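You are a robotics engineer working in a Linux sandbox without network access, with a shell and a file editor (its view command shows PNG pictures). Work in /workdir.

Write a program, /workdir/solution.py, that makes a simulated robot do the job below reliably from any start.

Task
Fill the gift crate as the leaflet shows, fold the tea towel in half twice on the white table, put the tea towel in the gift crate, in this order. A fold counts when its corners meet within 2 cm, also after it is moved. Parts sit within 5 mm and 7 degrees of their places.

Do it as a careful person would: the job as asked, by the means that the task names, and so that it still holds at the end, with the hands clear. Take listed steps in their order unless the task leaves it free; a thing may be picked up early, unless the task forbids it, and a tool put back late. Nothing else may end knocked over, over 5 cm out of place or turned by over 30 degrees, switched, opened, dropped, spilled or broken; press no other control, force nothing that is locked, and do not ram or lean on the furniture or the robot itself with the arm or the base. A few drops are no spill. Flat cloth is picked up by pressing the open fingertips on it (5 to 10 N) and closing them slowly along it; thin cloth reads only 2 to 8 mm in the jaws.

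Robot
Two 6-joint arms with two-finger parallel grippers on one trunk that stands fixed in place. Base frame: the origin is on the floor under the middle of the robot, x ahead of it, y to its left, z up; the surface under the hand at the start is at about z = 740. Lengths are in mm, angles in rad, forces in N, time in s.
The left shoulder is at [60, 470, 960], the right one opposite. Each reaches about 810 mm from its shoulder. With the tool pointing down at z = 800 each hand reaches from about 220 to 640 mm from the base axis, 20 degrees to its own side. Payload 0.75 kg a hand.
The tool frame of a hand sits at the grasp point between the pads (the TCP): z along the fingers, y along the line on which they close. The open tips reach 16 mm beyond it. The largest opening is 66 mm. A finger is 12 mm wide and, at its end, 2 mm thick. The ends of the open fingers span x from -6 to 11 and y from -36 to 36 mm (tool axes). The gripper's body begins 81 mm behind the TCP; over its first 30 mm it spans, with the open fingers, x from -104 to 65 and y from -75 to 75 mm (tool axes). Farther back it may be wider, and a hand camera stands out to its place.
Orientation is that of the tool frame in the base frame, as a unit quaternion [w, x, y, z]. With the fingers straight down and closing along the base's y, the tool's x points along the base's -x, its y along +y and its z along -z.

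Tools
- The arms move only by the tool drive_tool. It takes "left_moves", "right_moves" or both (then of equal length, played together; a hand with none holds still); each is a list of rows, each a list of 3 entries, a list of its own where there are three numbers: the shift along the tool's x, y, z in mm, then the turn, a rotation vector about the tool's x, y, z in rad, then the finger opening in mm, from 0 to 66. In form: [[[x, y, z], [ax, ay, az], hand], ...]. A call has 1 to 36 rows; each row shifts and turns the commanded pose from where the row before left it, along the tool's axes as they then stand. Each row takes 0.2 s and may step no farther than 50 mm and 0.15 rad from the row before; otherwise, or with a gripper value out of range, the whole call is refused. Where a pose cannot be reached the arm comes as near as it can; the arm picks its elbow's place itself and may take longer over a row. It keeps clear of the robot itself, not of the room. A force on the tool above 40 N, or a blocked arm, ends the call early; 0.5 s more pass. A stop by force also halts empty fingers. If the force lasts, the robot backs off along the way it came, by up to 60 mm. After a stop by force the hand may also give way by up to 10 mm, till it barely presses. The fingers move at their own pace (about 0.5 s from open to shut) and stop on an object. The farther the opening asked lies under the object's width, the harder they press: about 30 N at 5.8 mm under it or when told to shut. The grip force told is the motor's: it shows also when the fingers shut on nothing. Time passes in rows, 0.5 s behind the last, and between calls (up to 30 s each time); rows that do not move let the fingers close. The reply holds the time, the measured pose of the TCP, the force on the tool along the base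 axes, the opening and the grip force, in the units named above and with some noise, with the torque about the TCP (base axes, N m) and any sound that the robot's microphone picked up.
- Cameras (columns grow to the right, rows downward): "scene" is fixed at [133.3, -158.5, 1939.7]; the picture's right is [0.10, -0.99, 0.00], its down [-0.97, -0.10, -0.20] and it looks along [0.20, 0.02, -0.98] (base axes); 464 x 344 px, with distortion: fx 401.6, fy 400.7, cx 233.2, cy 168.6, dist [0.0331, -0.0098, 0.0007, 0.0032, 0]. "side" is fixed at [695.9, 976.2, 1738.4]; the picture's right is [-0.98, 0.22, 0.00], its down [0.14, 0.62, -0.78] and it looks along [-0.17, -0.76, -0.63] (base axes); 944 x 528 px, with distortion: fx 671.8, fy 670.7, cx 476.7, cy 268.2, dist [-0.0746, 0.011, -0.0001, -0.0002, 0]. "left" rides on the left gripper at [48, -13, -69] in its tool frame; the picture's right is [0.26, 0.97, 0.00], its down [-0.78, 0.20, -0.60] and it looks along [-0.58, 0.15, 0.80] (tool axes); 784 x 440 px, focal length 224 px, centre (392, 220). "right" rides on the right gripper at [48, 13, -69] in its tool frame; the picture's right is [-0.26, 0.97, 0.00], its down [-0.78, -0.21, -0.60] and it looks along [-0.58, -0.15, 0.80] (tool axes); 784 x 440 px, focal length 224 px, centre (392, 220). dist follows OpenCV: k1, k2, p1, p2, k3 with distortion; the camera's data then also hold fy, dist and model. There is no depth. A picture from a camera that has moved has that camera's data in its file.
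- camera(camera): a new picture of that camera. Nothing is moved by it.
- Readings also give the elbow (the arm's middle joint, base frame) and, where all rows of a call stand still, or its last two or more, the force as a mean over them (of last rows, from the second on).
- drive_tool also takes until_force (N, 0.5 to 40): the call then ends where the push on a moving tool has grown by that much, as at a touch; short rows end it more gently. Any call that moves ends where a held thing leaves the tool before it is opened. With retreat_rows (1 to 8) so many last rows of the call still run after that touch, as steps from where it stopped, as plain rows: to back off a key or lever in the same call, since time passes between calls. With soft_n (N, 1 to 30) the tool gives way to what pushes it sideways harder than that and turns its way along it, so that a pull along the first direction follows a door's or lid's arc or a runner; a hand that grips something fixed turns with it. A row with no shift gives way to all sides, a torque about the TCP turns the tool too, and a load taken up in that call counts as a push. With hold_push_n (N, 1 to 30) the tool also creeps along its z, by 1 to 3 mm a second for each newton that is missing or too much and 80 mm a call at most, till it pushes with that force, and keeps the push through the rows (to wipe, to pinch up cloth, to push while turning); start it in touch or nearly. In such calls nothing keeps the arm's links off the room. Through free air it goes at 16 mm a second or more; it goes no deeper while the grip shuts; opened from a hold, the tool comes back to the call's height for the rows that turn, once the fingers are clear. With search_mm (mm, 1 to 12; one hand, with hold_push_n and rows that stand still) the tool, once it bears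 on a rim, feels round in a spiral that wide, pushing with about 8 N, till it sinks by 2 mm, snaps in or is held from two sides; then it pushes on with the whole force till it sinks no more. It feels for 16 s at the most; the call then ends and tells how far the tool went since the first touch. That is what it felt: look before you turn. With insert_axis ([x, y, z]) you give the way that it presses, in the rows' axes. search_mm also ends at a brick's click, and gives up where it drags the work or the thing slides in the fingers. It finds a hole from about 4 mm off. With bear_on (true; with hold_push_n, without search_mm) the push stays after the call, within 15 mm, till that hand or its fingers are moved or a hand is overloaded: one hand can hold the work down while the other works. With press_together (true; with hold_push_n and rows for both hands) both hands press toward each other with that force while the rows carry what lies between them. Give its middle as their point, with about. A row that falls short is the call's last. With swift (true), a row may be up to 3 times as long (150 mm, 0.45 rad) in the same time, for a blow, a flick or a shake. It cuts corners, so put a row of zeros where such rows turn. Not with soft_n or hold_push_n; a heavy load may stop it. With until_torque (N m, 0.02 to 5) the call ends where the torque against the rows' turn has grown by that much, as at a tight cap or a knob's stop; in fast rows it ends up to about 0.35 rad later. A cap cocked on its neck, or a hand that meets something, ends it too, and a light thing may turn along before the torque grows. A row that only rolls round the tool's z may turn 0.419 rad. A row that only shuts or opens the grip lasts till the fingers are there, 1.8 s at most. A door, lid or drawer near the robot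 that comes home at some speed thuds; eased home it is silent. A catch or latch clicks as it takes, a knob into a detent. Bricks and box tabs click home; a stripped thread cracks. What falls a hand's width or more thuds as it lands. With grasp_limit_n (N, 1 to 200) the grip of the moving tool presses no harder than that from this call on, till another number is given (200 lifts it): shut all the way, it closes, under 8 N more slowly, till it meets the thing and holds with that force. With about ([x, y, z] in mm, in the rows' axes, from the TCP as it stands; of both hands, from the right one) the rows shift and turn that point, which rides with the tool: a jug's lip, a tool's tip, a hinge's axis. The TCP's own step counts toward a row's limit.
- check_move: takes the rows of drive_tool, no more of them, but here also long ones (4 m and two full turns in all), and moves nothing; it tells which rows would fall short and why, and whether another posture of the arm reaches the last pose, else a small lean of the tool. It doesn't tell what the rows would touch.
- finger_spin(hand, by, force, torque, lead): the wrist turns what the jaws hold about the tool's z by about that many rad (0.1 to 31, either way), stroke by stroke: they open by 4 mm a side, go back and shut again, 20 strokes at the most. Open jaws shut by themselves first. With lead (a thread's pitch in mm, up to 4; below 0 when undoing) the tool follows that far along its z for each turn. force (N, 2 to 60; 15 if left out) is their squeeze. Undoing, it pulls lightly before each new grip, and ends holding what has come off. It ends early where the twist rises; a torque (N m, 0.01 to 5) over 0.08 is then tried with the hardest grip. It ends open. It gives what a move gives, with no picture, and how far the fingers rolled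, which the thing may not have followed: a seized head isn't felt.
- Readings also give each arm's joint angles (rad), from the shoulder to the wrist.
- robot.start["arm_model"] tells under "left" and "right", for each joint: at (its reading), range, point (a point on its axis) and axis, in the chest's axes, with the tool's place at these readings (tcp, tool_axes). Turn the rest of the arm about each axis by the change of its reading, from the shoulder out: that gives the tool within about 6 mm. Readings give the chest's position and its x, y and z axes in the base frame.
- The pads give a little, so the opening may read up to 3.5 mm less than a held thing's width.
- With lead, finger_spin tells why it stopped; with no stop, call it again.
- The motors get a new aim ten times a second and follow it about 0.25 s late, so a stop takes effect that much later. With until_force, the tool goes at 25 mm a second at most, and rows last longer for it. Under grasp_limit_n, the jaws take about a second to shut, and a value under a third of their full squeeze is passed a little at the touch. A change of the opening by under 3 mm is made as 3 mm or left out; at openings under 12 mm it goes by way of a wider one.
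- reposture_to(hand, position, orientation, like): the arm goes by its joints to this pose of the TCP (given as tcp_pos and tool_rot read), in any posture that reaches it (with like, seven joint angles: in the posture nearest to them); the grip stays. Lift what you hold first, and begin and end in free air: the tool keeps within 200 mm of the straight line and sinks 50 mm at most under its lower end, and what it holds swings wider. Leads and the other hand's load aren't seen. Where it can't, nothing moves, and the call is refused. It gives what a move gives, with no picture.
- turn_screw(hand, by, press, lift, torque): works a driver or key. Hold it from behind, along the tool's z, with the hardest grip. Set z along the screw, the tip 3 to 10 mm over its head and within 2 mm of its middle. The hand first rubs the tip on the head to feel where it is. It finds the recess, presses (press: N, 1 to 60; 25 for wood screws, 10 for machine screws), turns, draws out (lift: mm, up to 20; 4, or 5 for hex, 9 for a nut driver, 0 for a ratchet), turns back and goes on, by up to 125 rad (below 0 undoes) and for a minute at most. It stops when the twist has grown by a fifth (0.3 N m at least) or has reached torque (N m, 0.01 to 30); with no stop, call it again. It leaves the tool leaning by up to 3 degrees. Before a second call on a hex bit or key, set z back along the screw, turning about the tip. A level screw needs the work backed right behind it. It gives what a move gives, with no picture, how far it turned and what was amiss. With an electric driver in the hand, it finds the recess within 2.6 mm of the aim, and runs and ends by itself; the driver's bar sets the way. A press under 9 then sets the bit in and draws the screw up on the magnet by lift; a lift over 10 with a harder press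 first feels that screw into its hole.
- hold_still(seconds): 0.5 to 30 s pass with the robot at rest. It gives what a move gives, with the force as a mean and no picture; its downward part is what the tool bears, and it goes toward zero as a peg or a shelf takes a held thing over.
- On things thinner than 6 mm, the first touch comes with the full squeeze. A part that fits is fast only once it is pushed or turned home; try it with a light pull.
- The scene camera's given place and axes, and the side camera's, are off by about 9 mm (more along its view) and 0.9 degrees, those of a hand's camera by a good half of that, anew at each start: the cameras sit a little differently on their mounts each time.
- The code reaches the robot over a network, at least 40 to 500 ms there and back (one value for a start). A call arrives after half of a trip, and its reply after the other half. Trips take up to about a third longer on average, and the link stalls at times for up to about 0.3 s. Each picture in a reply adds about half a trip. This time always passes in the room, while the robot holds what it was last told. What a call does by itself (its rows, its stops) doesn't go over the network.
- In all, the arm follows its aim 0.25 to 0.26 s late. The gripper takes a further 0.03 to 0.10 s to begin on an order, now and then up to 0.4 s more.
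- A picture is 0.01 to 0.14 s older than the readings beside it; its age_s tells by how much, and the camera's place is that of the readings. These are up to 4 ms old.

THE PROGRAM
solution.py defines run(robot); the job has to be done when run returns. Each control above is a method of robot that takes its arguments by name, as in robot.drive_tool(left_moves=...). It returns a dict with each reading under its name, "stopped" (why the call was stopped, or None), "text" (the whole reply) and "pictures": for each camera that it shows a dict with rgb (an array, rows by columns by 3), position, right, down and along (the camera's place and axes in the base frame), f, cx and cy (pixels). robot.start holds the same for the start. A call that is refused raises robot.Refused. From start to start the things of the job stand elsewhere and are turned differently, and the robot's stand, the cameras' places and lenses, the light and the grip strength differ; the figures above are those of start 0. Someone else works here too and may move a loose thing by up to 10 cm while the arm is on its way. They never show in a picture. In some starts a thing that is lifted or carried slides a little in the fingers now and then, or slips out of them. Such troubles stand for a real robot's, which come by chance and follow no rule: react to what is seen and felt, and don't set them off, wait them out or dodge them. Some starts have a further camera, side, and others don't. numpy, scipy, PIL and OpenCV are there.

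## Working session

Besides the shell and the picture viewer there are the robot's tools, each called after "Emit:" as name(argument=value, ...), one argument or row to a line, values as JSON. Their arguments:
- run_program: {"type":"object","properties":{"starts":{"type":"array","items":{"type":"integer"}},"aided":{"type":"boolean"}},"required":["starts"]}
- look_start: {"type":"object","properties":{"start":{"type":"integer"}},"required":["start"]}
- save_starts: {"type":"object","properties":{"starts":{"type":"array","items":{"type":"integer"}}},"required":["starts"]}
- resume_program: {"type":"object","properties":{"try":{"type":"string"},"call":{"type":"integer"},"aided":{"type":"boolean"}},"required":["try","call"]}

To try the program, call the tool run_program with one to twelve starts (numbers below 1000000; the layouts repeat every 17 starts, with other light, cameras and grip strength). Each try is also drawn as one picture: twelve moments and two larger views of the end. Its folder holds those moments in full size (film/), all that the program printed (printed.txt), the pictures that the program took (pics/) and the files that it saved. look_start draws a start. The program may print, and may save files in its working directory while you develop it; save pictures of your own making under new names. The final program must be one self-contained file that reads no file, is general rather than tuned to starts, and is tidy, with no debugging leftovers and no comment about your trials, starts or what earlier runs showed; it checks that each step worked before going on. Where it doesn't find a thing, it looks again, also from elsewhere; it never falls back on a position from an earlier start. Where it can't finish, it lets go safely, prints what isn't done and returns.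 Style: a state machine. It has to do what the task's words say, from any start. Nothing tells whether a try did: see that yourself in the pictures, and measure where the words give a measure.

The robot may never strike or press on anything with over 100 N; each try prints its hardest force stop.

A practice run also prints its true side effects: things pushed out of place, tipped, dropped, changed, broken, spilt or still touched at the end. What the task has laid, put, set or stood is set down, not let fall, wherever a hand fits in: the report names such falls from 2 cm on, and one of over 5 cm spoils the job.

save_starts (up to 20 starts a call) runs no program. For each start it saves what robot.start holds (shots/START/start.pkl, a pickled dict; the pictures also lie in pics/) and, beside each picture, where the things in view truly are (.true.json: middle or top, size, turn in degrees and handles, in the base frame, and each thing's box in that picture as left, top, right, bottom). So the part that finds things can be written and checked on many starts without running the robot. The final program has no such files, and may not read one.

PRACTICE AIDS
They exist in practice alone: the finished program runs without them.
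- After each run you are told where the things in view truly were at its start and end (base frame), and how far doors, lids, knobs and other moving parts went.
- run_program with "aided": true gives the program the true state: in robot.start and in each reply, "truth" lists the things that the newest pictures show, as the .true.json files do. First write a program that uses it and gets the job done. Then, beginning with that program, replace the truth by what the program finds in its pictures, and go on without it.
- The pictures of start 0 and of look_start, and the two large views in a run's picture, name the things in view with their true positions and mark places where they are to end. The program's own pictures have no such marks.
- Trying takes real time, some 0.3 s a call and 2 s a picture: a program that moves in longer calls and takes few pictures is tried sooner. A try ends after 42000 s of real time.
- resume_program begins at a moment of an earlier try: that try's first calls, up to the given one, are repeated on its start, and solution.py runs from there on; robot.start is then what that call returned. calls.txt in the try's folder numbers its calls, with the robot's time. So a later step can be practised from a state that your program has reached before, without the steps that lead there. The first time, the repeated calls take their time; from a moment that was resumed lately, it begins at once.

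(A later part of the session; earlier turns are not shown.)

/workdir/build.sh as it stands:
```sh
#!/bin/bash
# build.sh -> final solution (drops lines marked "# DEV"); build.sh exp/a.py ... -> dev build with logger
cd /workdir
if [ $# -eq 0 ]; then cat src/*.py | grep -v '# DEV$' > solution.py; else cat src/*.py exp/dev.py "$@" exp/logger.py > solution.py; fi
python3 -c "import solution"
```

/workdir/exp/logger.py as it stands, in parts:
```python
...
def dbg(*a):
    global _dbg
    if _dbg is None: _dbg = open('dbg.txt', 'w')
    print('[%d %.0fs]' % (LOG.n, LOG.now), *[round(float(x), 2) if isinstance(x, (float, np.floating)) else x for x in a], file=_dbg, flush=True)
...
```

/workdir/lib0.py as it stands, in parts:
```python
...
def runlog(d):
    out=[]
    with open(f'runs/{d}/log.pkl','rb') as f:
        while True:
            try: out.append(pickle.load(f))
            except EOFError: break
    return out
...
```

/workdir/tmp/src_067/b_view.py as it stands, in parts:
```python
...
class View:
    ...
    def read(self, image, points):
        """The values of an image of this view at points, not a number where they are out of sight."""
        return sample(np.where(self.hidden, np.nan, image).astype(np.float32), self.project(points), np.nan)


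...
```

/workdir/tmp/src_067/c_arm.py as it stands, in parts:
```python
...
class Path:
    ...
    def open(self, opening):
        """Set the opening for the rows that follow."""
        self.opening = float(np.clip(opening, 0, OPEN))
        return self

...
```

```bash
cd /workdir; ./build.sh; awk '{n=substr($1,2)+0; if(n>=255&&n<=520) print}' runs/067_start453/dbg.txt | grep -v STOP | cut -c1-190 | head -150
```

```text
[257 324s] == CHECK_PART
[258 324s]   crate right 27 0.53 [ 9.6  1.3 -0.4  0.2 -0.2 -1.1]
[258 324s] verify yellow jar right 36 0.72 [-1.7  2.7  0.6 -0.1 -0.2 -0. ] true [-2.5  2.6 -0.5 52.   0. ]
[258 324s] == NEXT_PART
[258 324s] site [299.   0. 740.] 298.6 -231.31
[258 324s] == PICK
[258 324s] pick green jar left [ 3. -0. 37.]/35/w44
[260 328s]   sight green jar 36 0.01 [ 0.8  4.2  0.1 -0.  -0.  -0. ] err [-15.4 -50.5  -0.4   0.    0.    0. ]
[260 328s] TROUBLE PICK it is not where it was [('pick', 1844), ('take', 1830), ('close_in', 1809)]
[263 328s] == RESCUE_PART
[268 334s]   follow [-0.1  1.8 -0.7  0.4  0.5 -0.2]
[268 334s] == FIND_PART
[270 337s]   lead left 0.95 [646. 200. 741.] [0. 0. 1.]
[275 342s]   confirm 0 [0.94 0.92] 0 [647.24 199.45 765.37] [ 0.02 -0.01  1.  ] [-2.8  0.5 -2.6  0.   1.2  0. ]
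[275 342s]   confirm 18 [0.93 0.92] 0 [646.93 199.68 765.68] [ 0.03 -0.01  1.  ] [-3.1  0.7 -2.3  0.   1.7  0. ]
[275 342s]   confirm 36 [0.17 0.02] 0 [633.89 211.07 808.07] [0.01 0.05 1.  ] [-16.1  12.1  40.1   0.    3.2   0. ]
[275 342s] found green jar 0.07 [-3.3  0.7  0.5  0.   0.   0. ]
[275 342s] == PICK
[275 342s] pick green jar left [ 5. -0. 39.]/55/w44
[275 342s]   route left [4, 2]
[277 346s]   sight green jar 38 0.84 [-1.3 -1.9 -1.5 -0.2  1.2 -0.1] err [-4.6 -1.3 -1.   0.   1.2  0. ]
[278 347s]    off [ 0.8  2.  -0.6 -0.3  0.   0.3]
[280 348s]   sight green jar 38 0.72 [ 0.4 -0.   0.1 -0.2 -0.1 -0.2] err [-4.3 -1.3 -0.8  0.   1.2  0. ]
[281 350s]    off [-1.7 -1.9  0.9  0.1  0.1 -0.1]
[283 352s]   closed 43.9 [ 0.6 -0.3  0.4 -0.1 -0.2  0. ]
[285 353s]   load left green jar 43.9 22 0.79 [-2.7  0.3  3.1 -0.5 -0.8  0.7] err [-1.4  0.5 -1.2  0.   1.5  1. ] [ 0.7 -3.1 -1.2]
[285 353s] == CARRY
[285 353s] == SET_ASIDE
[285 353s] set aside [430. -32. 740.]
[285 353s]   route left [195, 4]
[287 362s]    off [ 0.1  0.9 -2.4  0.2 -0.3 -0.1]
[291 367s] == PICK
[291 367s] pick green jar right [ 2. -0. 44.]/15/w44
[294 374s]   sight green jar 36 0.93 [-1.3 -1.7 -1.1  0.   0.1  0. ] err [-2.3  1.3 -0.6  0.   0.1  0. ]
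[295 375s]    off [-0.2 -0.   0.5  0.1 -0.1 -0.2]
[296 375s]   sight green jar 36 0.91 [-0.4 -0.3  0.6 -0.3  0.4 -0.1] err [-2.7  1.1  0.   0.   0.6  0. ]
[297 377s]    off [-0.4 -0.2 -0.1 -0.2 -0.   0.1]
[298 378s]   closed 43.5 [ 2.   1.3  0.2  0.4 -0.3 -0.1]
[300 380s]   load right green jar 43.5 24 0.91 [-2.   0.1 -0.1  0.   0.2 -0. ] err [-2.7  0.2 -0.2  0.   2.1  1. ] [ 1.  -1.1 -0.2]
[300 380s] == CARRY
[300 380s] == PLACE
[300 380s] place green jar 4.87
[302 384s]   crate right 17 0.07 [-0.8  3.3  0.2  0.2  0.1 -0.1]
[302 384s] TROUBLE PLACE the crate is not where it was [('place', 2055), ('line_up', 2032), ('watch', 1924)]
[305 384s] == RESCUE_PART
[309 390s]   follow [-11.7 -29.2  -0.8   0.5   1.1   7.1]
[310 390s]   load right green jar 43.3 24 0.9 [ 0.8  0.1 -0.1  0.1 -5.3 -0. ] err [-4.  -0.3 -0.6  0.  10.4  8. ] [-1.5  0.5 -0.6]
[310 390s] == CARRY
[310 390s] == PLACE
[310 390s] place green jar 5.02
[312 396s]   crate right 14 0.67 [-0.1 -1.9 -0.4  0.1  0.1  0.1]
[312 396s]   load right green jar 43.3 24 0.59 [-0.   0.2 -0.2  0.2 -1.  -0. ] err [-2.8 -1.  -0.3  0.   0.9  2. ] [-2.4  1.3 -0.3]
[312 396s]   load right green jar 43.3 24 0.59 [-0.   0.2 -0.2  0.2 -1.  -0. ] err [-2.8 -1.  -0.3  0.   0.9  2. ] [-2.4  1.3 -0.3]
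[313 397s]    off [-2.  -1.  -2.1 -0.   0.2 -0.1]
[314 398s]    off [ 0.8 -0.2 -0.5 -0.2 -0.1  0. ]
[316 398s]   crate right 15 0.74 [-0.7 -1.5  0.2 -0.2 -0.2 -0.1]
[316 398s]   load right green jar 43.3 24 0.63 [ 0.   0.1 -0.   0.1 -0.4 -0. ] err [-3.1 -0.9 -0.5  0.   0.5  1. ] [-0.9  1.1 -0.5]
[316 398s]   load right green jar 43.3 24 0.63 [ 0.   0.1 -0.3  0.1 -1.1 -0. ] err [-3.  -1.  -0.5  0.   0.5  1. ] [-1.   1.  -0.5]
[317 399s]    off [ 0.4  1.2 -0.1  0.2 -0.4 -0.1]
[318 400s]    off [-0.3 -0.7  0.3 -0.1  0.5  0.1]
[320 402s]   sink 0 0 [-0.1 -0.5 40.5  0.1 -0.2 -0.2] [-0.7  0.8  0. ]
[321 404s]   sink 0 0 [-1.   0.3 35.   0.5 -0.1  0. ] [0.  0.2 0.7]
[322 405s]   sink 0 0 [-0.1  2.1 30.3  0.   0.1  0.1] [0.7 1.  1.5]
[323 406s]   sink 0 0 [ 1.  -1.  16.9 -0.  -0.1 -0.2] [0.6 0.7 0.4]
[324 407s]   sink 0 0 [-1.8  1.3  5.6  0.   0.2  0.8] [-6.1 -2.7 13.1]
[325 408s]   sink 0 0 [-0.4  2.   4.   0.3 -0.3  0.9] [-11.   -4.6  23. ]
[326 409s]   sink 0 0 [-0.4  2.1  3.8  0.3 -0.3  0.9] [-9.1 -4.5 22.9]
[327 409s]   crate right 12 0.66 [ 5.1  0.2 -0.1 -0.   0.1 -0.3]
[327 409s]   load right green jar 43.1 25 0.52 [-0.5  0.2  0.8  0.2 -1.3 -0. ] err [-2.6  0.1 -1.2  0.   1.1  1. ] [ 1.7 -3.1 -1.2]
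[327 409s]   load right green jar 43.1 24 0.49 [-0.5  0.2  0.4  0.2 -2.  -0. ] err [-2.5 -0.  -1.1  0.   0.7  1. ] [ 1.5 -3.3 -1.1]
[327 409s]   centre [ 1.93 -1.91  0.  ] [ 0.3  4.9  4.5 25.   1. ]
[329 411s]   crate right 13 0.6 [ 9.9 -0.1  0.1 -0.1  0.5 -1. ]
[329 411s]   load right green jar 43.1 25 0.49 [-0.1  0.2  0.3  0.2 -1.1 -0. ] err [-3.7  0.3 -1.4  0.   1.6  1. ] [ 1.5 -6.7 -1.4]
[329 411s]   load right green jar 43.1 24 0.46 [-0.4  0.2  0.3  0.1 -1.4 -0. ] err [-3.  -0.2 -1.   0.   0.6  1. ] [ 0.9 -7.3 -1. ]
[329 411s]   centre [-2.96 -0.61  0.  ] [-0.7  4.5  2.5 26.   1. ]
[332 416s] == CHECK_PART
[333 416s]   crate right 22 0.58 [ 4.9  1.3  0.7 -0.   0.4 -1.7]
[333 416s] verify green jar right 36 0.51 [-2.1 -0.5 -1.5  0.1  0.  -0. ] true [-2.8  2.6 -0.5 27.   0. ]
[333 416s] == NEXT_PART
[333 416s] == INSPECT_PART
[335 418s]   crate right 58 0.66 [ 4.   1.5 -0.5  0.   0.1 -0.2]
[337 420s]   crate right 62 0.76 [ 0.1 -0.3 -0.6 -0.   0.1  0. ]
[337 420s] verify green jar right 22 0.67 [-3.8  3.4  1.6  0.1 -0.1 -0. ] true [-2.8  2.6 -0.5 27.   0. ]
[337 420s] verify green jar right 27 0.73 [-3.7  3.3  2.1 -0.  -0.1 -0. ] true [-2.8  2.6 -0.5 27.   0. ]
[339 421s]   crate right 60 0.74 [ 0.3  0.2 -0.6 -0.1  0.   0. ]
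[339 421s] verify green jar right 21 0.7 [-3.9  3.5  1.6  0.1 -0.1 -0. ] true [-2.8  2.6 -0.5 27.   0. ]
[339 421s] verify green jar right 27 0.73 [-3.8  3.3  2.1  0.  -0.1 -0. ] true [-2.8  2.6 -0.5 27.   0. ]
[339 421s] verify green jar right 21 0.67 [-3.6  2.8  3.4  0.1  0.  -0. ] true [-2.8  2.6 -0.5 27.   0. ]
[339 421s] NOT SEATED
[339 421s] == PICK
[339 421s] pick green jar right [ 0.  0. 44.]/0/w44
[341 426s]   sight green jar 36 0.77 [ 0.2  0.2  0.5 -0.2 -0.3  0. ] err [-3.2  0.3  1.  -0.   0.4  0. ]
[342 427s]    off [-0.4  0.5 -0.9  0.  -0.2 -0.1]
[343 427s]   sight green jar 36 0.7 [ 0.1 -0.3  0.2 -0.   0.   0. ] err [-3.1  0.1  1.1 -0.   0.4  0. ]
[344 428s] TROUBLE PICK stopped in row 3 (right hand): the force on the tool passed its limit at 49 N (the readings are from after the stop); the commanded pose is now the measured one [('pi
[347 428s] == RESCUE_PART
[352 434s]   follow [-1.5  2.5  6.2  0.5  0.6 -0.1]
[352 434s] == FIND_PART
[354 436s]   lead right 0.71 [ 315. -312.  742.] [0. 0. 1.]
[359 441s]   confirm 0 [0.85 0.81] 0 [ 314.55 -314.2   773.79] [-0.04  0.03  1.  ] [-1.4 -0.2 -0.2  0.   3.1  0. ]
[359 441s]   confirm 18 [0.86 0.78] 0 [ 313.85 -315.17  775.62] [-0.04  0.07  1.  ] [-2.2 -1.2  1.6  0.   4.5  0. ]
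[359 441s]   confirm 36 [0.83 0.72] 0 [ 311.2  -315.92  779.22] [0.02 0.09 1.  ] [-4.8 -1.9  5.2  0.   5.4  0. ]
[359 441s] found green jar 0.17 [-0.3 -1.2  0.5  0.   0.   0. ]
[359 441s] == PICK
[359 441s] pick green jar right [ 2. -0. 44.]/15/w44
[361 446s]   sight green jar 36 0.78 [-2.4  1.6  1.   0.1  0.1  0.1] err [-2.7  0.4  1.5  0.   0.1  0. ]
[362 447s]    off [ 3.1 -0.   4.6  0.3 -0.6  0.6]
[364 448s]   sight green jar 36 0.87 [ 0.2  0.2 -0.3  0.1  0.2 -0.1] err [-2.4  0.7  1.2  0.   0.3  0. ]
[365 450s]    off [-1.2  2.3  1.3  0.2 -0.1  0.6]
[367 452s]   closed 42.9 [ 1.1  0.2 -1.5  0.2  0.1 -0.1]
[369 453s]   load right green jar 42.9 9 0.87 [-1.2 -0.1  0.4 -0.1 -0.   0. ] err [-4.1  1.6  1.3  0.   0.5  1. ] [ 0.3 -2.7  1.3]
[369 453s] == CARRY
[369 453s] == PLACE
[369 453s] place green jar 4.99
[369 453s]   route right [52, 2]
[371 460s]   crate right 10 0.85 [ 0.7 -2.2  0.3 -0.1  0.1 -0.3]
[371 460s]   load right green jar 42.9 22 0.65 [-1.4  0.3  0.3 -1.3  2.4  0.3] err [-2.1 -2.3  1.5  0.   3.   1. ] [-3.7 -4.7  1.5]
[371 460s]   load right green jar 42.9 22 0.65 [-1.4  0.3  0.3 -1.3  2.4  0.3] err [-2.1 -2.3  1.5  0.   3.   1. ] [-3.7 -4.7  1.5]
[372 461s]    off [ 3.  -0.4  3.4  0.4 -0.7  0.7]
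[373 462s]    off [-0.1  0.5 -0.3  0.1  0.1  0.3]
[375 463s]   crate right 12 0.7 [ 1.2 -2.1 -0.3 -0.1  0.1 -0.2]
[375 463s]   load right green jar 42.9 22 0.59 [-0.2  0.2  0.5 -0.6  0.1  0.2] err [-2.2 -1.3  0.1  0.   0.5  2. ] [-2.6 -4.6  0.1]
[375 463s]   load right green jar 42.9 22 0.59 [-1.7  0.2  0.9 -0.7  2.1  0.2] err [-2.4 -1.1 -0.   0.   0.4  2. ] [-2.5 -4.4 -0. ]
[376 464s]    off [-0.3 -0.2  0.2  0.3 -0.2 -0. ]
[377 465s]   sink 0 0 [ 0.   0.9 39.9 -0.1 -0.  -0. ] [-0.3  0.1  1.3]
[378 466s]   sink 0 0 [-0.2  0.6 35.  -0.1  0.2 -0.3] [0.4 0.1 0.4]
[379 468s]   sink 0 0 [ 1.3 -0.9 21.9 -0.3 -0.1 -0.4] [1.7 0.5 1.9]
[380 469s]   sink 0 0 [ 1.9 -0.3 13.4  0.3 -0.2  0.5] [-5.3 -6.  19.3]
[381 470s] TROUBLE PLACE stopped in row 2 (right hand): the force on the tool passed its limit at 48 N (the readings are from after the stop); the commanded pose is now the measured one [('p
[384 470s] == RESCUE_PART
[386 473s]   route right [48, 2]
[388 477s]   follow [ 2.5 -0.9  1.   0.5  0.3 -0.4]
[389 477s]   load right green jar 42.2 25 0.88 [ 1.7 -0.   8.6  0.2  0.9 -0.1] err [-4.2 -0.5  0.5  0.  17.2 14. ] [-1.2  0.4  0.5]
[389 477s] == CARRY
[389 477s] == PLACE
[389 477s] place green jar 4.99
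[391 483s]   crate right 11 0.77 [ 0.1 -1.4 -0.8  0.   0.1 -0.1]
[391 483s]   load right green jar 42.2 25 0.64 [ 0.   0.2 -0.5 -0.6 -0.7  0.2] err [-2.7 -1.6  1.3  0.   0.7  3. ] [-2.  -4.1  1.3]
[391 483s]   load right green jar 42.2 25 0.64 [ 0.   0.2 -0.5 -0.6 -0.7  0.2] err [-2.7 -1.6  1.3  0.   0.7  3. ] [-2.  -4.1  1.3]
[392 484s]    off [ 2.4  0.4  2.9  0.4 -0.6 -0.3]
[393 485s]    off [ 0.2 -0.  -0.2 -0.  -0.  -0.2]
[394 485s]   crate right 12 0.75 [ 1.  -0.8 -1.9  0.2  0.1 -0.2]
[394 485s]   load right green jar 42.2 25 0.65 [ 0.   0.2  0.1 -0.6 -0.5  0.1] err [-2.8 -1.1  0.5  0.   0.4  2. ] [-1.4 -4.   0.5]
[394 485s]   load right green jar 42.2 25 0.66 [ 0.   0.2 -0.4 -0.6 -1.1  0.1] err [-2.8 -1.1  0.5  0.   0.3  2. ] [-1.5 -4.   0.5]
[395 486s]    off [ 0.3 -0.9 -0.7 -0.1  0.1  0.3]
[396 486s]    off [-0.5  1.1 -0.5 -0.   0.2 -0.2]
[398 488s]   sink 0 0 [ 0.1 -0.2 40.6  0.1  0.1  0.1] [ 0.4 -0.3  1.5]
[399 490s]   sink 0 0 [ 0.4  0.3 36.8  0.2  0.1 -0.2] [ 0.4 -0.1  1. ]
[400 491s]   sink 0 0 [-0.2  1.2 32.7 -0.  -0.2  0.3] [1.  0.3 1.1]
[401 492s]   sink 0 0 [ 1.2 -1.  19.7 -0.3 -0.1 -0.4] [1.6 0.5 1.1]
```

```bash
cd /workdir && cat > tmp/gate.txt <<'E'
t .08 9 5.8 7 15;t .08 12 6.2 6 15;c .1 6 9.2 8 12;t .1 14 12.2 11 29;t .13 10 3.2 7 19;c .13 3 2.2 4 11;t .09 1 -.3 1 10;c .1 1 .8 2 9;t .23 2 1.8 4 15;t .08 3 4.7 7 19;c .33 4 10.5 9 19
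t .2 5 6 8 23;t .12 4 2.2 6 20;c .13 6 2.7 5 16;t .09 5 4.3 5 15;t .1 6 4.3 6 15;c .26 16 16.2 12 25;t .23 5 5.2 8 19;t .11 4 32.4 14 10;t .12 10 31.9 12 14;t .13 2 .5 6 8;c .18 5 2.2 2 12
t .08 5 .3 9 11;c .17 7 .7 8 10;t .1 8 3.7 6 16;t .12 6 2.8 3 17;c .2 8 9.1 9 22;t .13 28 34.4 10 20;t .09 2 .3 4 12;t .08 2 .6 4 11;c .13 7 6.8 6 15;t .09 17 5.3 8 17;t .09 11 9.6 7 11
t .1 2 .6 4 12;t .11 1 -.1 3 10;c .11 3 5.3 6 24;t .1 4 2.9 6 15;c .08 1 1 4 14;t .14 3 1.8 5 17;c .18 29 34.2 9 19;t .09 0 .3 4 9;c .66 30 8.6 0 13;t .12 2 1.9 5 19;c .23 3 7.1 8 21
t .12 5 6.2 7 23;c .13 5 9.6 9 28;t .11 12 6.5 11 28;c .1 14 12.8 14 27;t .12 2 -.1 3 14;c .08 2 .2 3 11;t .22 8 7.8 4 19;t .12 12 8.7 3 19;t .13 2 1.5 5 9;c .12 3 3.3 6 8;t .21 5 1.9 3 19
t .09 4 0 6 11;t .15 3 .8 8 11;c .11 7 6.2 4 12;t .16 5 1.5 7 18;t .09 26 31.5 8 17;t .16 8 5.6 5 19;t .25 5 4.7 5 19;t .1 5 1.9 8 12;c .12 4 2.9 6 12;t .2 21 32.7 17 25;t .15 3 13.2 14 42
t .13 10 4.8 8 13;c .16 2 .9 4 15;t .09 1 .8 3 18;t .09 1 1.4 3 17;c .16 6 9.8 12 20;t .13 2 3.2 6 18;t .12 3 5.1 7 19;c .19 15 11 16 25;t .08 8 3.9 8 12;t .11 10 3.9 7 13;c .11 11 10.5 4 11
t .1 4 -1.4 8 15;t .14 3 1.6 7 12;c .15 2 3.1 1 14;t .17 24 32.7 12 26;t .09 11 3.9 7 12;t .1 7 2.7 3 8;c .09 18 15.1 9 21;t .14 4 1.5 5 13;t .16 4 .8 3 11;c .16 2 4.6 3 17
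E
cat > tmp/gate.py <<'E'
import numpy as np,glob,re
R=[[float(x) for x in s.split()[1:]] for s in open('tmp/gate.txt').read().strip().replace('\n',';').split(';')]
for f in sorted(glob.glob('runs/06[7-9]*/dbg.txt')):
    for l in open(f):
        if ' CHECK2 ' in l: R.append([float(x) for x in l.split()[3:7]]+[float(l.split()[-1])])
R=np.array(R);d,o,b,bl,m=R.T;ok=(b<17)&(d<.4)
print(len(R),(m>=20).sum())
for X in ([d,b],[d,b,bl],[d,o,b,bl]):
    A=np.c_[np.array(X).T,np.ones(len(m))];c=np.linalg.lstsq(A[ok],m[ok],rcond=None)[0];print(c.round(2),(m-A@c)[ok].std().round(2))
for name,f in (('old',np.max([d/.18,o/14,b/7.5],0)),('sum',d/.3+b/20),('sum3',(20*d+.7*b+.5*bl)/12),('sum3b',(30*d+.7*b+.5*bl)/13),('sum3c',(40*d+b+bl)/20)):
    print(name,*['%.1f: %d/%d'%(t,((f<t)&(m>=20)).sum(),(f<t).sum()) for t in np.arange(.6,1.6,.1)],sep='  ')
E
python tmp/gate.py
```

```text
117 23
[17.47  0.82  9.52] 4.33
[17.37  0.55  0.64  6.85] 4.07
[10.52 -0.49  0.91  0.72  8.6 ] 3.85
old  0.6: 0/25  0.7: 1/39  0.8: 2/54  0.9: 4/66  1.0: 4/69  1.1: 4/73  1.2: 5/78  1.3: 8/89  1.4: 9/92  1.5: 10/94
sum  0.6: 1/57  0.7: 3/68  0.8: 4/76  0.9: 4/80  1.0: 8/86  1.1: 10/93  1.2: 14/98  1.3: 14/99  1.4: 14/99  1.5: 14/99
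sum3  0.6: 1/43  0.7: 1/62  0.8: 2/71  0.9: 3/78  1.0: 3/81  1.1: 5/87  1.2: 7/91  1.3: 8/92  1.4: 10/94  1.5: 12/97
sum3b  0.6: 0/34  0.7: 1/52  0.8: 2/68  0.9: 3/76  1.0: 3/79  1.1: 5/86  1.2: 6/90  1.3: 8/92  1.4: 11/95  1.5: 12/97
sum3c  0.6: 0/32  0.7: 1/48  0.8: 2/68  0.9: 2/73  1.0: 3/79  1.1: 4/85  1.2: 6/90  1.3: 7/91  1.4: 10/94  1.5: 11/96
```

```bash
cd /workdir && cat > tmp/dv.py <<'E'
import sys; sys.path.insert(0,'/workdir')
from lib0 import *
last=None
for n,name,kw,r,t in runlog(sys.argv[1]):
    T={x['name']:x for x in r.get('truth') or [] if 'centre' in x}
    if sys.argv[2] in T and 'gift crate' in T:
        d,c=T[sys.argv[2]],T['gift crate'];s=(d['centre'],d['yaw'],d['tilt'],c['centre'],c['yaw'],c['tilt'])
        if s!=last and int(sys.argv[3])<=n<=int(sys.argv[4]): print(n,*s)
        last=s
E
python tmp/dv.py 067_start453 'crate divider' 50 1100 | cut -c1-120 | head -70; awk '{n=substr($1,2)+0; if(n>=401&&n<=520) print}' runs/067_start453/dbg.txt | grep -E '==|sink|verify|centre' | cut -c1-150 | head -50
```

```text
51 [347.0, -201.0, 828.0] -92.0 1 [416.0, -197.0, 760.0] 88.0 0
52 [346.0, -201.0, 828.0] -92.0 1 [416.0, -197.0, 760.0] 88.0 0
54 [346.0, -201.0, 828.0] -92.0 0 [416.0, -197.0, 760.0] 88.0 0
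55 [346.0, -196.0, 815.0] -92.0 2 [416.0, -197.0, 760.0] 88.0 0
56 [347.0, -196.0, 814.0] -92.0 2 [416.0, -197.0, 760.0] 88.0 0
57 [347.0, -195.0, 813.0] -92.0 2 [416.0, -197.0, 760.0] 88.0 0
60 [348.0, -196.0, 811.0] -92.0 1 [416.0, -197.0, 760.0] 88.0 0
61 [353.0, -191.0, 792.0] -93.0 10 [418.0, -196.0, 760.0] 87.0 0
62 [351.0, -195.0, 788.0] -92.0 1 [419.0, -196.0, 760.0] 88.0 0
63 [350.0, -195.0, 788.0] -92.0 1 [419.0, -197.0, 760.0] 88.0 0
66 [351.0, -194.0, 774.0] -92.0 0 [419.0, -197.0, 760.0] 88.0 0
67 [352.0, -194.0, 767.0] -92.0 0 [419.0, -197.0, 760.0] 88.0 0
68 [352.0, -193.0, 767.0] -92.0 0 [420.0, -197.0, 760.0] 88.0 0
81 [352.0, -196.0, 767.0] -92.0 0 [420.0, -198.0, 760.0] 88.0 0
82 [350.0, -263.0, 767.0] -92.0 0 [418.0, -265.0, 760.0] 88.0 0
83 [362.0, -338.0, 785.0] -96.0 7 [425.0, -342.0, 762.0] 86.0 1
84 [355.0, -369.0, 783.0] -94.0 8 [418.0, -370.0, 760.0] 88.0 0
232 [349.0, -369.0, 783.0] -91.0 8 [418.0, -370.0, 760.0] 88.0 0
244 [351.0, -369.0, 783.0] -92.0 8 [418.0, -370.0, 760.0] 88.0 0
247 [351.0, -368.0, 783.0] -92.0 8 [418.0, -370.0, 760.0] 88.0 0
250 [352.0, -368.0, 783.0] -92.0 8 [418.0, -370.0, 760.0] 88.0 0
253 [353.0, -368.0, 783.0] -92.0 8 [419.0, -370.0, 760.0] 88.0 0
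255 [355.0, -368.0, 783.0] -93.0 8 [421.0, -370.0, 760.0] 88.0 0
256 [361.0, -366.0, 783.0] -94.0 8 [428.0, -370.0, 760.0] 87.0 0
257 [361.0, -367.0, 783.0] -94.0 8 [428.0, -370.0, 760.0] 87.0 0
301 [347.0, -407.0, 783.0] -84.0 8 [416.0, -401.0, 760.0] 95.0 0
307 [349.0, -407.0, 783.0] -85.0 8 [416.0, -401.0, 760.0] 95.0 0
324 [350.0, -407.0, 783.0] -86.0 8 [416.0, -401.0, 760.0] 95.0 0
325 [351.0, -406.0, 783.0] -86.0 8 [418.0, -401.0, 760.0] 94.0 0
326 [352.0, -406.0, 783.0] -86.0 8 [418.0, -401.0, 760.0] 94.0 0
328 [354.0, -407.0, 783.0] -88.0 8 [421.0, -403.0, 760.0] 93.0 0
330 [353.0, -407.0, 783.0] -87.0 8 [420.0, -403.0, 760.0] 93.0 0
331 [356.0, -405.0, 783.0] -88.0 8 [422.0, -402.0, 760.0] 93.0 0
332 [355.0, -405.0, 783.0] -88.0 8 [422.0, -402.0, 760.0] 93.0 0
365 [358.0, -405.0, 783.0] -89.0 8 [424.0, -402.0, 760.0] 92.0 0
366 [358.0, -404.0, 783.0] -89.0 8 [425.0, -402.0, 760.0] 92.0 0
367 [358.0, -406.0, 783.0] -88.0 8 [424.0, -403.0, 760.0] 92.0 0
368 [357.0, -407.0, 783.0] -88.0 8 [424.0, -404.0, 760.0] 92.0 0
380 [357.0, -407.0, 783.0] -88.0 8 [424.0, -403.0, 760.0] 92.0 0
381 [358.0, -406.0, 783.0] -88.0 8 [424.0, -403.0, 760.0] 92.0 0
402 [357.0, -406.0, 783.0] -88.0 8 [424.0, -403.0, 760.0] 93.0 0
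407 [360.0, -404.0, 783.0] -89.0 8 [426.0, -401.0, 760.0] 92.0 0
408 [359.0, -404.0, 783.0] -89.0 8 [426.0, -401.0, 760.0] 92.0 0
[401 492s]   sink 0 0 [ 1.2 -1.  19.7 -0.3 -0.1 -0.4] [1.6 0.5 1.1]
[402 493s]   sink 0 0 [ 0.6 -0.3  7.2  0.1 -0.  -0.1] [2.7 0.4 1.1]
[403 494s]   sink 0 0 [ 0.6  0.   4.1  0.3 -0.2  0.3] [-4.2 -4.6 17.8]
[404 495s]   sink 0 0 [ 0.5 -0.   3.7  0.3 -0.3  0.6] [-5.4 -5.1 17. ]
[405 496s]   sink 0 0 [ 0.5 -0.   3.7  0.4 -0.2  0.7] [-3.8 -3.1 15.8]
[406 496s]   centre [0.24 0.83 0.  ] [ 2.3  3.4  3.5 35.   1. ]
[408 499s] == CHECK_PART
[409 499s] verify green jar right 36 0.73 [ 0.7 -0.5 -1.3  0.1  0.1  0. ] true [-0.6  2.1 -0.5 35.   0. ]
[409 499s] == NEXT_PART
[409 499s] == PICK
[418 510s] == CARRY
[418 510s] == HAND_OVER
[432 527s] == PLACE
[463 555s]   sink 0 0 [-0.2 -1.6  2.4 -0.2 -0.1 -0.4] [ 0.5 -1.6  2.3]
[464 555s]   sink 0 0 [ 0.1 -0.4 -0.9 -0.   0.2  0. ] [ 0.4 -1.5  3.3]
[466 558s] == CHECK_PART
[469 563s] verify spoon left 13 0.96 [-0.9  0.4  1.9 -0.5 -0.3  0. ] true [-2.1 -0.6  0.1 -1.   4. ]
[469 563s] verify spoon right 30 0.67 [-1.6 -0.7  1.  -1.  -0.3  0.8] true [-2.1 -0.6  0.1 -1.   4. ]
[469 563s] == NEXT_PART
[469 563s] == PICK
[480 576s] == CARRY
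[480 576s] == HAND_OVER
[493 593s] == PLACE
[510 612s]   sink 0 0 [ 0.4  0.9  0.4 -0.1 -0.3  0.2] [ 0.9 -0.9  2.4]
[512 615s] == CHECK_PART
[515 619s] verify dipper left 21 0.84 [-0.5 -1.4  1.6 -1.2 -1.4 -0.1] true [ 0.9 -0.7  0.5  0.   0. ]
[515 619s] verify dipper right 34 0.73 [ 1.1 -0.8  2.  -2.1 -0.6 -0.2] true [ 0.9 -0.7  0.5  0.   0. ]
[515 619s] == NEXT_PART
[515 619s] == MAKE_ROOM
[517 621s] == LIFT_TOWEL
```

```bash
cd /workdir && sed -n 1,289p src/g_bench.py
```

```text
# --------------------------------------------------------------------------
# The bench: what stands where, and moving and looking among it
# --------------------------------------------------------------------------

WORK_AREA, CELL = ((190, -680), (810, 520)), 3.0
FLOOR = floor_plan(*WORK_AREA, CELL, TABLE)


def near(T, reach):
    return T[:2, 3] - reach, T[:2, 3] + reach


def at_floor(grid, points):
    """The values under points of a grid that is laid out like FLOOR."""
    return sample(grid, (np.asarray(points) - FLOOR[0, 0])[:, 1::-1] / CELL)


def standing(T, z=TABLE):
    return level(at_height(T[:3, 3], z), heading(T[:3, 0]))


def table_edges(view):
    """Where the white table ends toward the robot, and on the left."""
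    light = np.nan_to_num(view.read(view.shades.min(-1), FLOOR), nan=-3)
    x, y = FLOOR[:, 0, 0], FLOOR[0, :, 1]
    along_x = np.percentile(light[:, abs(y) < 330], 70, axis=1)
    along_y = np.percentile(light[abs(x - 460) < 150], 70, axis=0)
    rise, fall = (ndimage.gaussian_filter1d(np.exp(profile), 2, order=1) for profile in (along_x, along_y))
    return x[(rise * (x < 340)).argmax()], y[(fall * (y > 250)).argmin()]


class Bench(Rig):
    def __init__(self, robot):
        super().__init__(robot)
        self.parts = leaflet_parts()
        self.marks = {}  # model: landmark, for the things that stand still
        self.fixtures = {}  # model: pose, for the holder, the leaflet and the block
        self.heap = []  # the room that the crumpled towel takes up, as an obstacle
        self.edges = None  # the table's near x and its left y

    @property
    def crate(self):
        return self.marks[CRATE].pose

    def other(self, arm):
        return self.left if arm is self.right else self.right

    def nearest(self, point):
        return self.left if point[1] > 0 else self.right

    def resting(self, model, T):
        """The pose near T in which a thing stands or lies on the table or the crate's floor; T if it leans on something."""
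        middle = model.middle
        ground = TABLE + Crate.FLOOR * (abs(apply(inv(self.crate) @ T, middle)[:2]).max() < Crate.INNER)
        flat = level(at_height(apply(T, middle), ground), heading(T[:3, 2]) + math.pi / 2) @ model.lying
        for still in (standing(T, ground), flat):
            if still[:3, 2] @ T[:3, 2] > 0.98 and norm(apply(still, middle) - apply(T, middle)) < 7:
                return still
        return T

    def forget(self, part):
        """The part, with its stand, no longer serves as a landmark."""
        self.marks = {model: mark for model, mark in self.marks.items() if part.model not in model.members}

    def jostle(self):
        """All that stands loose in the crate has to be checked again."""
        for part in self.parts:
            part.checked &= part.model is DIVIDER

    def load(self, arm):
        return next((part for part in self.parts if part.arm is arm), None)

    def things(self, without=None):
        """The rigid things on the table, each with its pose."""
        found = list(self.fixtures.items())
        parts = [part for part in self.parts if part is not without]
        found += [(part.model, part.pose) for part in parts if part.pose is not None and not part.packed]
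        if CRATE in self.marks:
            found += [(CRATE, self.crate)] + [(part.model, self.crate @ part.home) for part in parts if part.packed]
        return found

    def obstacles(self, without=None):
        return [(ROOM, pose(-5 * UP))] + self.things(without)

    def surroundings(self, arm):
        """All that an arm has to pass: the obstacles, the towel, and the other arm with its load."""
        other = self.other(arm)
        found, load = self.obstacles() + [(hand(round(other.width)), other.pose)], self.load(other)
        found += [(Solid(other.parts()[-2]), pose())] + self.heap
        return found + ([] if load is None else [(load.model, other.pose @ load.in_hand)])

    def free_space(self, things):
        """For each point of FLOOR, how far it is from these things and from the table's edges."""
        free = ((FLOOR[..., 0] > self.edges[0]) & (FLOOR[..., 1] < self.edges[1])).astype(np.uint8)
        for solid, T in things:
            cells = (apply(T, solid.points) - FLOOR[0, 0])[:, 1::-1] / CELL
            cv2.fillConvexPoly(free, cv2.convexHull(cells.round().astype(np.int32)), 0)
        return ndimage.distance_transform_edt(free) * CELL

    def way(self, arm, T, opening=None):
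        return route(arm, T, arm.opening if opening is None else opening, self.load(arm), self.surroundings(arm))

    def go(self, arm, T, opening=None):
        self.move(self.way(arm, T, opening))

    def aside(self, arm):
        """The way to a place where the arm covers nothing; with a load it stays over the table."""
        place = (280, 690 * arm.outward, 990) if self.load(arm) is None else (360, 435 * arm.outward - 135, 920)
        return self.way(arm, pose(place, downward(0.3 * arm.outward)))

    def park(self):
        self.move(*map(self.aside, self.arms))

    def make_way(self, arm, T, reach):
        if norm(arm.pose[:3, 3] - T[:3, 3]) < reach:
            self.move(self.aside(arm))

    def squeeze(self, arm, opening):
        self.move(Path(arm).open(opening).wait(1))

    def withdraw(self, arm, d, step=12.0):
        """Go straight by d, as far as that is in reach."""
        self.move(Path(arm).line(reachable(arm, arm.goal, d), step))

    def peek(self, arm, point, distance, yaw=0.0, lean=0.25):
        self.go(arm, gaze(arm, point, distance, yaw, lean), OPEN)
        return self.look(arm)

    def mark(self, model, view, fit):
        self.marks[model] = self.survey.landmark(fit.pose)
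        self.sighted(view, self.marks[model], fit)

    def recognise(self, view, model, shift=4.0, turn=0.015):
        """Look for a standing thing where it was, and learn from it. Tells whether it shows there."""
        pivot = None if view.arm is None else pose(view.arm.pose[:3, 3])
        fit = model.fit(view, self.marks[model].pose, shift, turn, pivot)
        seen = fit.merit > 0.5 and fit.used.mean() > (0.15 if model is CRATE else 0.5)
        dbg('  rec', view.arm and view.arm.side, model.colour, len(model.parts), fit.count, fit.merit, g6(fit.x)) if fit.count else 0  # DEV
        if seen:
            self.sighted(view, self.marks[model], fit)
        return seen

    def observe(self, view, first=None):
        """Learn from all the standing things in a view, beginning with one that may be far off."""
        if view.arm is not None and view.arm.width > 50:
            self.seat_camera(view)
        if first is None or self.recognise(view, first, 7.0, 0.035):
            for model in [model for model in self.marks if model is not first]:
                self.recognise(view, model)

    def views(self, last=None):
        """Views to look for a thing in, each with its area: where it was last, then from above, then from all around."""
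        if last is not None:
            yield self.peek(self.nearest(last[:3, 3]), at_height(last[:3, 3], TABLE), 330), near(last, 150)
        self.park()
        yield self.look(), WORK_AREA
        spots = [vec(x, y, TABLE) for x in (620, 380) for y in (330, 110, -110, -330, -550)]
        for spot in spots if last is None else sorted(spots, key=lambda spot: norm(spot - last[:3, 3])):
            seeker = self.nearest(spot)
            self.move(self.aside(self.other(seeker)))
            yield self.peek(seeker, spot, 380), near(pose(spot), 230)

    def search(self, find):
        """The first view that shows a thing, and the fit in it."""
        for view, area in self.views():
            fit = find(view, *area)
            dbg('  search', view.arm and view.arm.side, fit and fit.merit, fit and fit.pose[:3, 3])  # DEV
            if fit is not None:
                return view, fit
        raise Trouble("it is nowhere to be seen")

    def acquire(self, arm, model, find, distance):
        """First sight of a landmark by a hand whose camera may still be off by some degrees."""
        place = self.marks[model].pose
        for yaw, lean in ((0, 0.1), (0.5, 0.3), (-0.5, 0.3)):
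            view = self.peek(arm, place[:3, 3], distance, yaw, lean)
            rough = find(view, *near(place, 90))
            guesses = [place]
            if rough is not None:
                turn = wrap(heading(rough.pose[:3, 0]) - heading(place[:3, 0]), math.pi / 2)
                guesses.append(level(rough.pose[:3, 3], heading(place[:3, 0]) + turn))
            fit = max((model.fit(view, guess, shift, 0.05, pose(pivot[:3, 3])) for guess in guesses
                       for shift, pivot in ((18, arm.pose), (10, guess))), key=lambda fit: fit.merit)
            dbg('  acquire', arm.side, rough and rough.merit, fit.count, fit.merit, g6(fit.x))  # DEV
            if fit.merit > 0.45 and fit.used.mean() > 0.4:
                return view, fit
        raise Trouble("the hand's camera does not show it")

    def locate_crate(self):
        """Find the crate and which way it faces, and calibrate the right arm on it."""
        def weigh(view, fit):
            pivot = None if view.arm is None else pose(view.arm.pose[:3, 3])
            first = fit.pose @ QUARTERS[-round(heading((inv(mark.first) @ fit.pose)[:3, 0]) / (math.pi / 2))]
            fits = [CRATE.fit(view, first @ turn, 2, 0.008, pivot) for turn in QUARTERS]
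            best = max(fits, key=lambda fit: fit.merit)
            dbg('  crate', fit.count, [round(f.merit, 2) for f in fits], g6(fit.x))  # DEV
            if best.merit > 0.5:
                self.sighted(view, mark, best)
            merits[:] += [fit.merit for fit in fits]
            mark.turn = QUARTERS[merits.argmax()]
        self.marks.pop(CRATE, None)
        view, fit = self.search(find_crate)
        mark, merits = self.survey.landmark(fit.pose), np.zeros(4)
        self.marks[CRATE] = mark
        weigh(view, fit)
        weigh(*self.acquire(self.right, CRATE, find_crate, 330))
        for distance, yaw, lean in ((280, 0.7, 0.5), (250, 1.6, 0.1), (250, -0.6, -0.1), (220, -1.5, 0.5)):
            view = self.peek(self.right, self.crate[:3, 3], distance, yaw, lean)
            self.seat_camera(view)
            weigh(view, CRATE.fit(view, self.crate, 7, 0.035, pose(self.right.pose[:3, 3])))

    def follow_crate(self):
        """See from above whether the crate has been moved."""
        self.park()
        view, before = self.masked(self.look()), self.crate
        fit = find_crate(view, *near(before, 130))
        if fit is not None:
            turned = min((fit.pose @ turn for turn in QUARTERS), key=lambda T: norm(gap(before, T)[3:]))
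            dbg('  follow', g6(gap(before, turned)))  # DEV
            if norm(gap(before, turned) * (1, 1, 0, 0, 0, 150)) > 8:
                self.mark(CRATE, view, CRATE.fit(view, standing(turned), (4, 4, 1), 0.012))

    def place_of(self, part):
        return self.crate @ part.home if part.packed else part.arm.pose @ part.in_hand

    def masked(self, view, without=None, models=()):
        """The view with the things of some models hidden, and the packed or held parts but one, unless behind a utensil."""
        def distance(part):
            return norm((self.place_of(part)[:3, 3] - view.eye)[:2])
        view, depth = copy.copy(view), distance(without) + 5 if without and without.name in IN_HOLDER else math.inf
        placed = [apply(T, piece) for model, T in self.things() if model in models for piece in model.parts]
        for part in self.parts:
            if part is not without and (part.packed or part.arm is not None) and distance(part) < depth:
                placed += [apply(self.place_of(part), piece) for piece in part.model.parts]
        view.hidden = view.hidden | view.cover(placed, 1 if models else 3)
        return view

    def towel_pixels(self, view):
        """The largest patches of red checks in a view, as a mask."""
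        jars = view.cover([apply(T, model.points) for model, T in self.things() if model in JARS.values()], 3)
        red = (view.shades @ vec(1, -1.8, 0.8) > 0.11) & (view.shades[..., 0] > -1.9) & (view.hidden | jars == 0)
        labels, count = ndimage.label(red, np.ones((3, 3)))
        sizes = np.r_[0, np.bincount(labels.ravel())[1:]]
        return (ndimage.binary_fill_holes((sizes > max(150, sizes.max() / 6))[labels]) > view.hidden).astype(np.uint8)

    def on_towel(self, view, points):
        return sample(255 * self.towel_pixels(view), view.project(points)) > 127

    def towel_points(self, view, area=WORK_AREA, cell=CELL, z=TABLE + 2):
        """The points of a level grid that the towel covers."""
        plan = floor_plan(*area, cell, z)
        return plan[self.on_towel(view, plan)]

    def look_at_crate(self, arm):
        """A view of the crate, in which it lies exactly where it is thought to stand. Follows it if it has slid."""
        view = self.look(arm)
        bare = self.masked(view)
        fit = CRATE.fit(bare, self.crate, (4, 4, 2), 0.012, pose(arm.pose[:3, 3]))
        dbg('  crate', arm.side, fit.count, fit.merit, g6(fit.x))  # DEV
        if fit.count >= 15 and fit.score > 0.38:
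            if arm is self.right and (norm(fit.x[:2]) > 2.5 or abs(fit.x[5]) > 0.012):
                self.mark(CRATE, bare, fit)
            else:
                self.sighted(bare, self.marks[CRATE], fit)
            view.T = bare.T if arm is self.right else self.crate @ inv(fit.pose) @ bare.T
        elif fit.count >= 15 and arm is self.right:
            raise Trouble("the crate is not where it was")
        return view

    def check_load(self, part, *views):
        """Make sure that the hand still holds the part, and measure how: in free air, or in some views of the crate."""
        arm, grip, options = part.arm, part.grip.tool @ PADS, []
        if not part.grip.fits(arm.width):
            raise Trouble("it is not in the fingers")
        masked = [self.masked(view, part) for view in views or [self.look(arm)]]
        for held, trust in [(part.in_hand, 0)] + [(part.carried, 0.04)] * bool(views):
            slip = gap(PADS, held @ grip) * (1, 0, 1, 0, 1, 0)  # it can move only in the plane of the pads
            belief = Belief(arm.pose @ nudged(PADS, slip) @ inv(grip), (2.5, 0.6, 2.5), (0.015, 0.05, 0.015), arm.pose @ PADS)
            merits = []
            for view in masked + masked[:-1]:
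                fit = part.model.refit(view, belief, self.crate if views else None)
                dbg('  load', view.arm.side, part.name, arm.width, fit.count, fit.merit, g6(fit.x), 'err', err(part, fit.pose), rel_err(self, part, fit.pose))  # DEV
                merits.append(fit.merit)
                if fit.merit > 0.35 + 0.35 * ramp(norm(fit.x[3:]), 0.06, 0.14):
                    belief = fit
            options.append((1 - np.mean(merits[-2:]) - trust, belief.pose))
        part.in_hand = inv(arm.pose) @ cheapest(options)[1]
```

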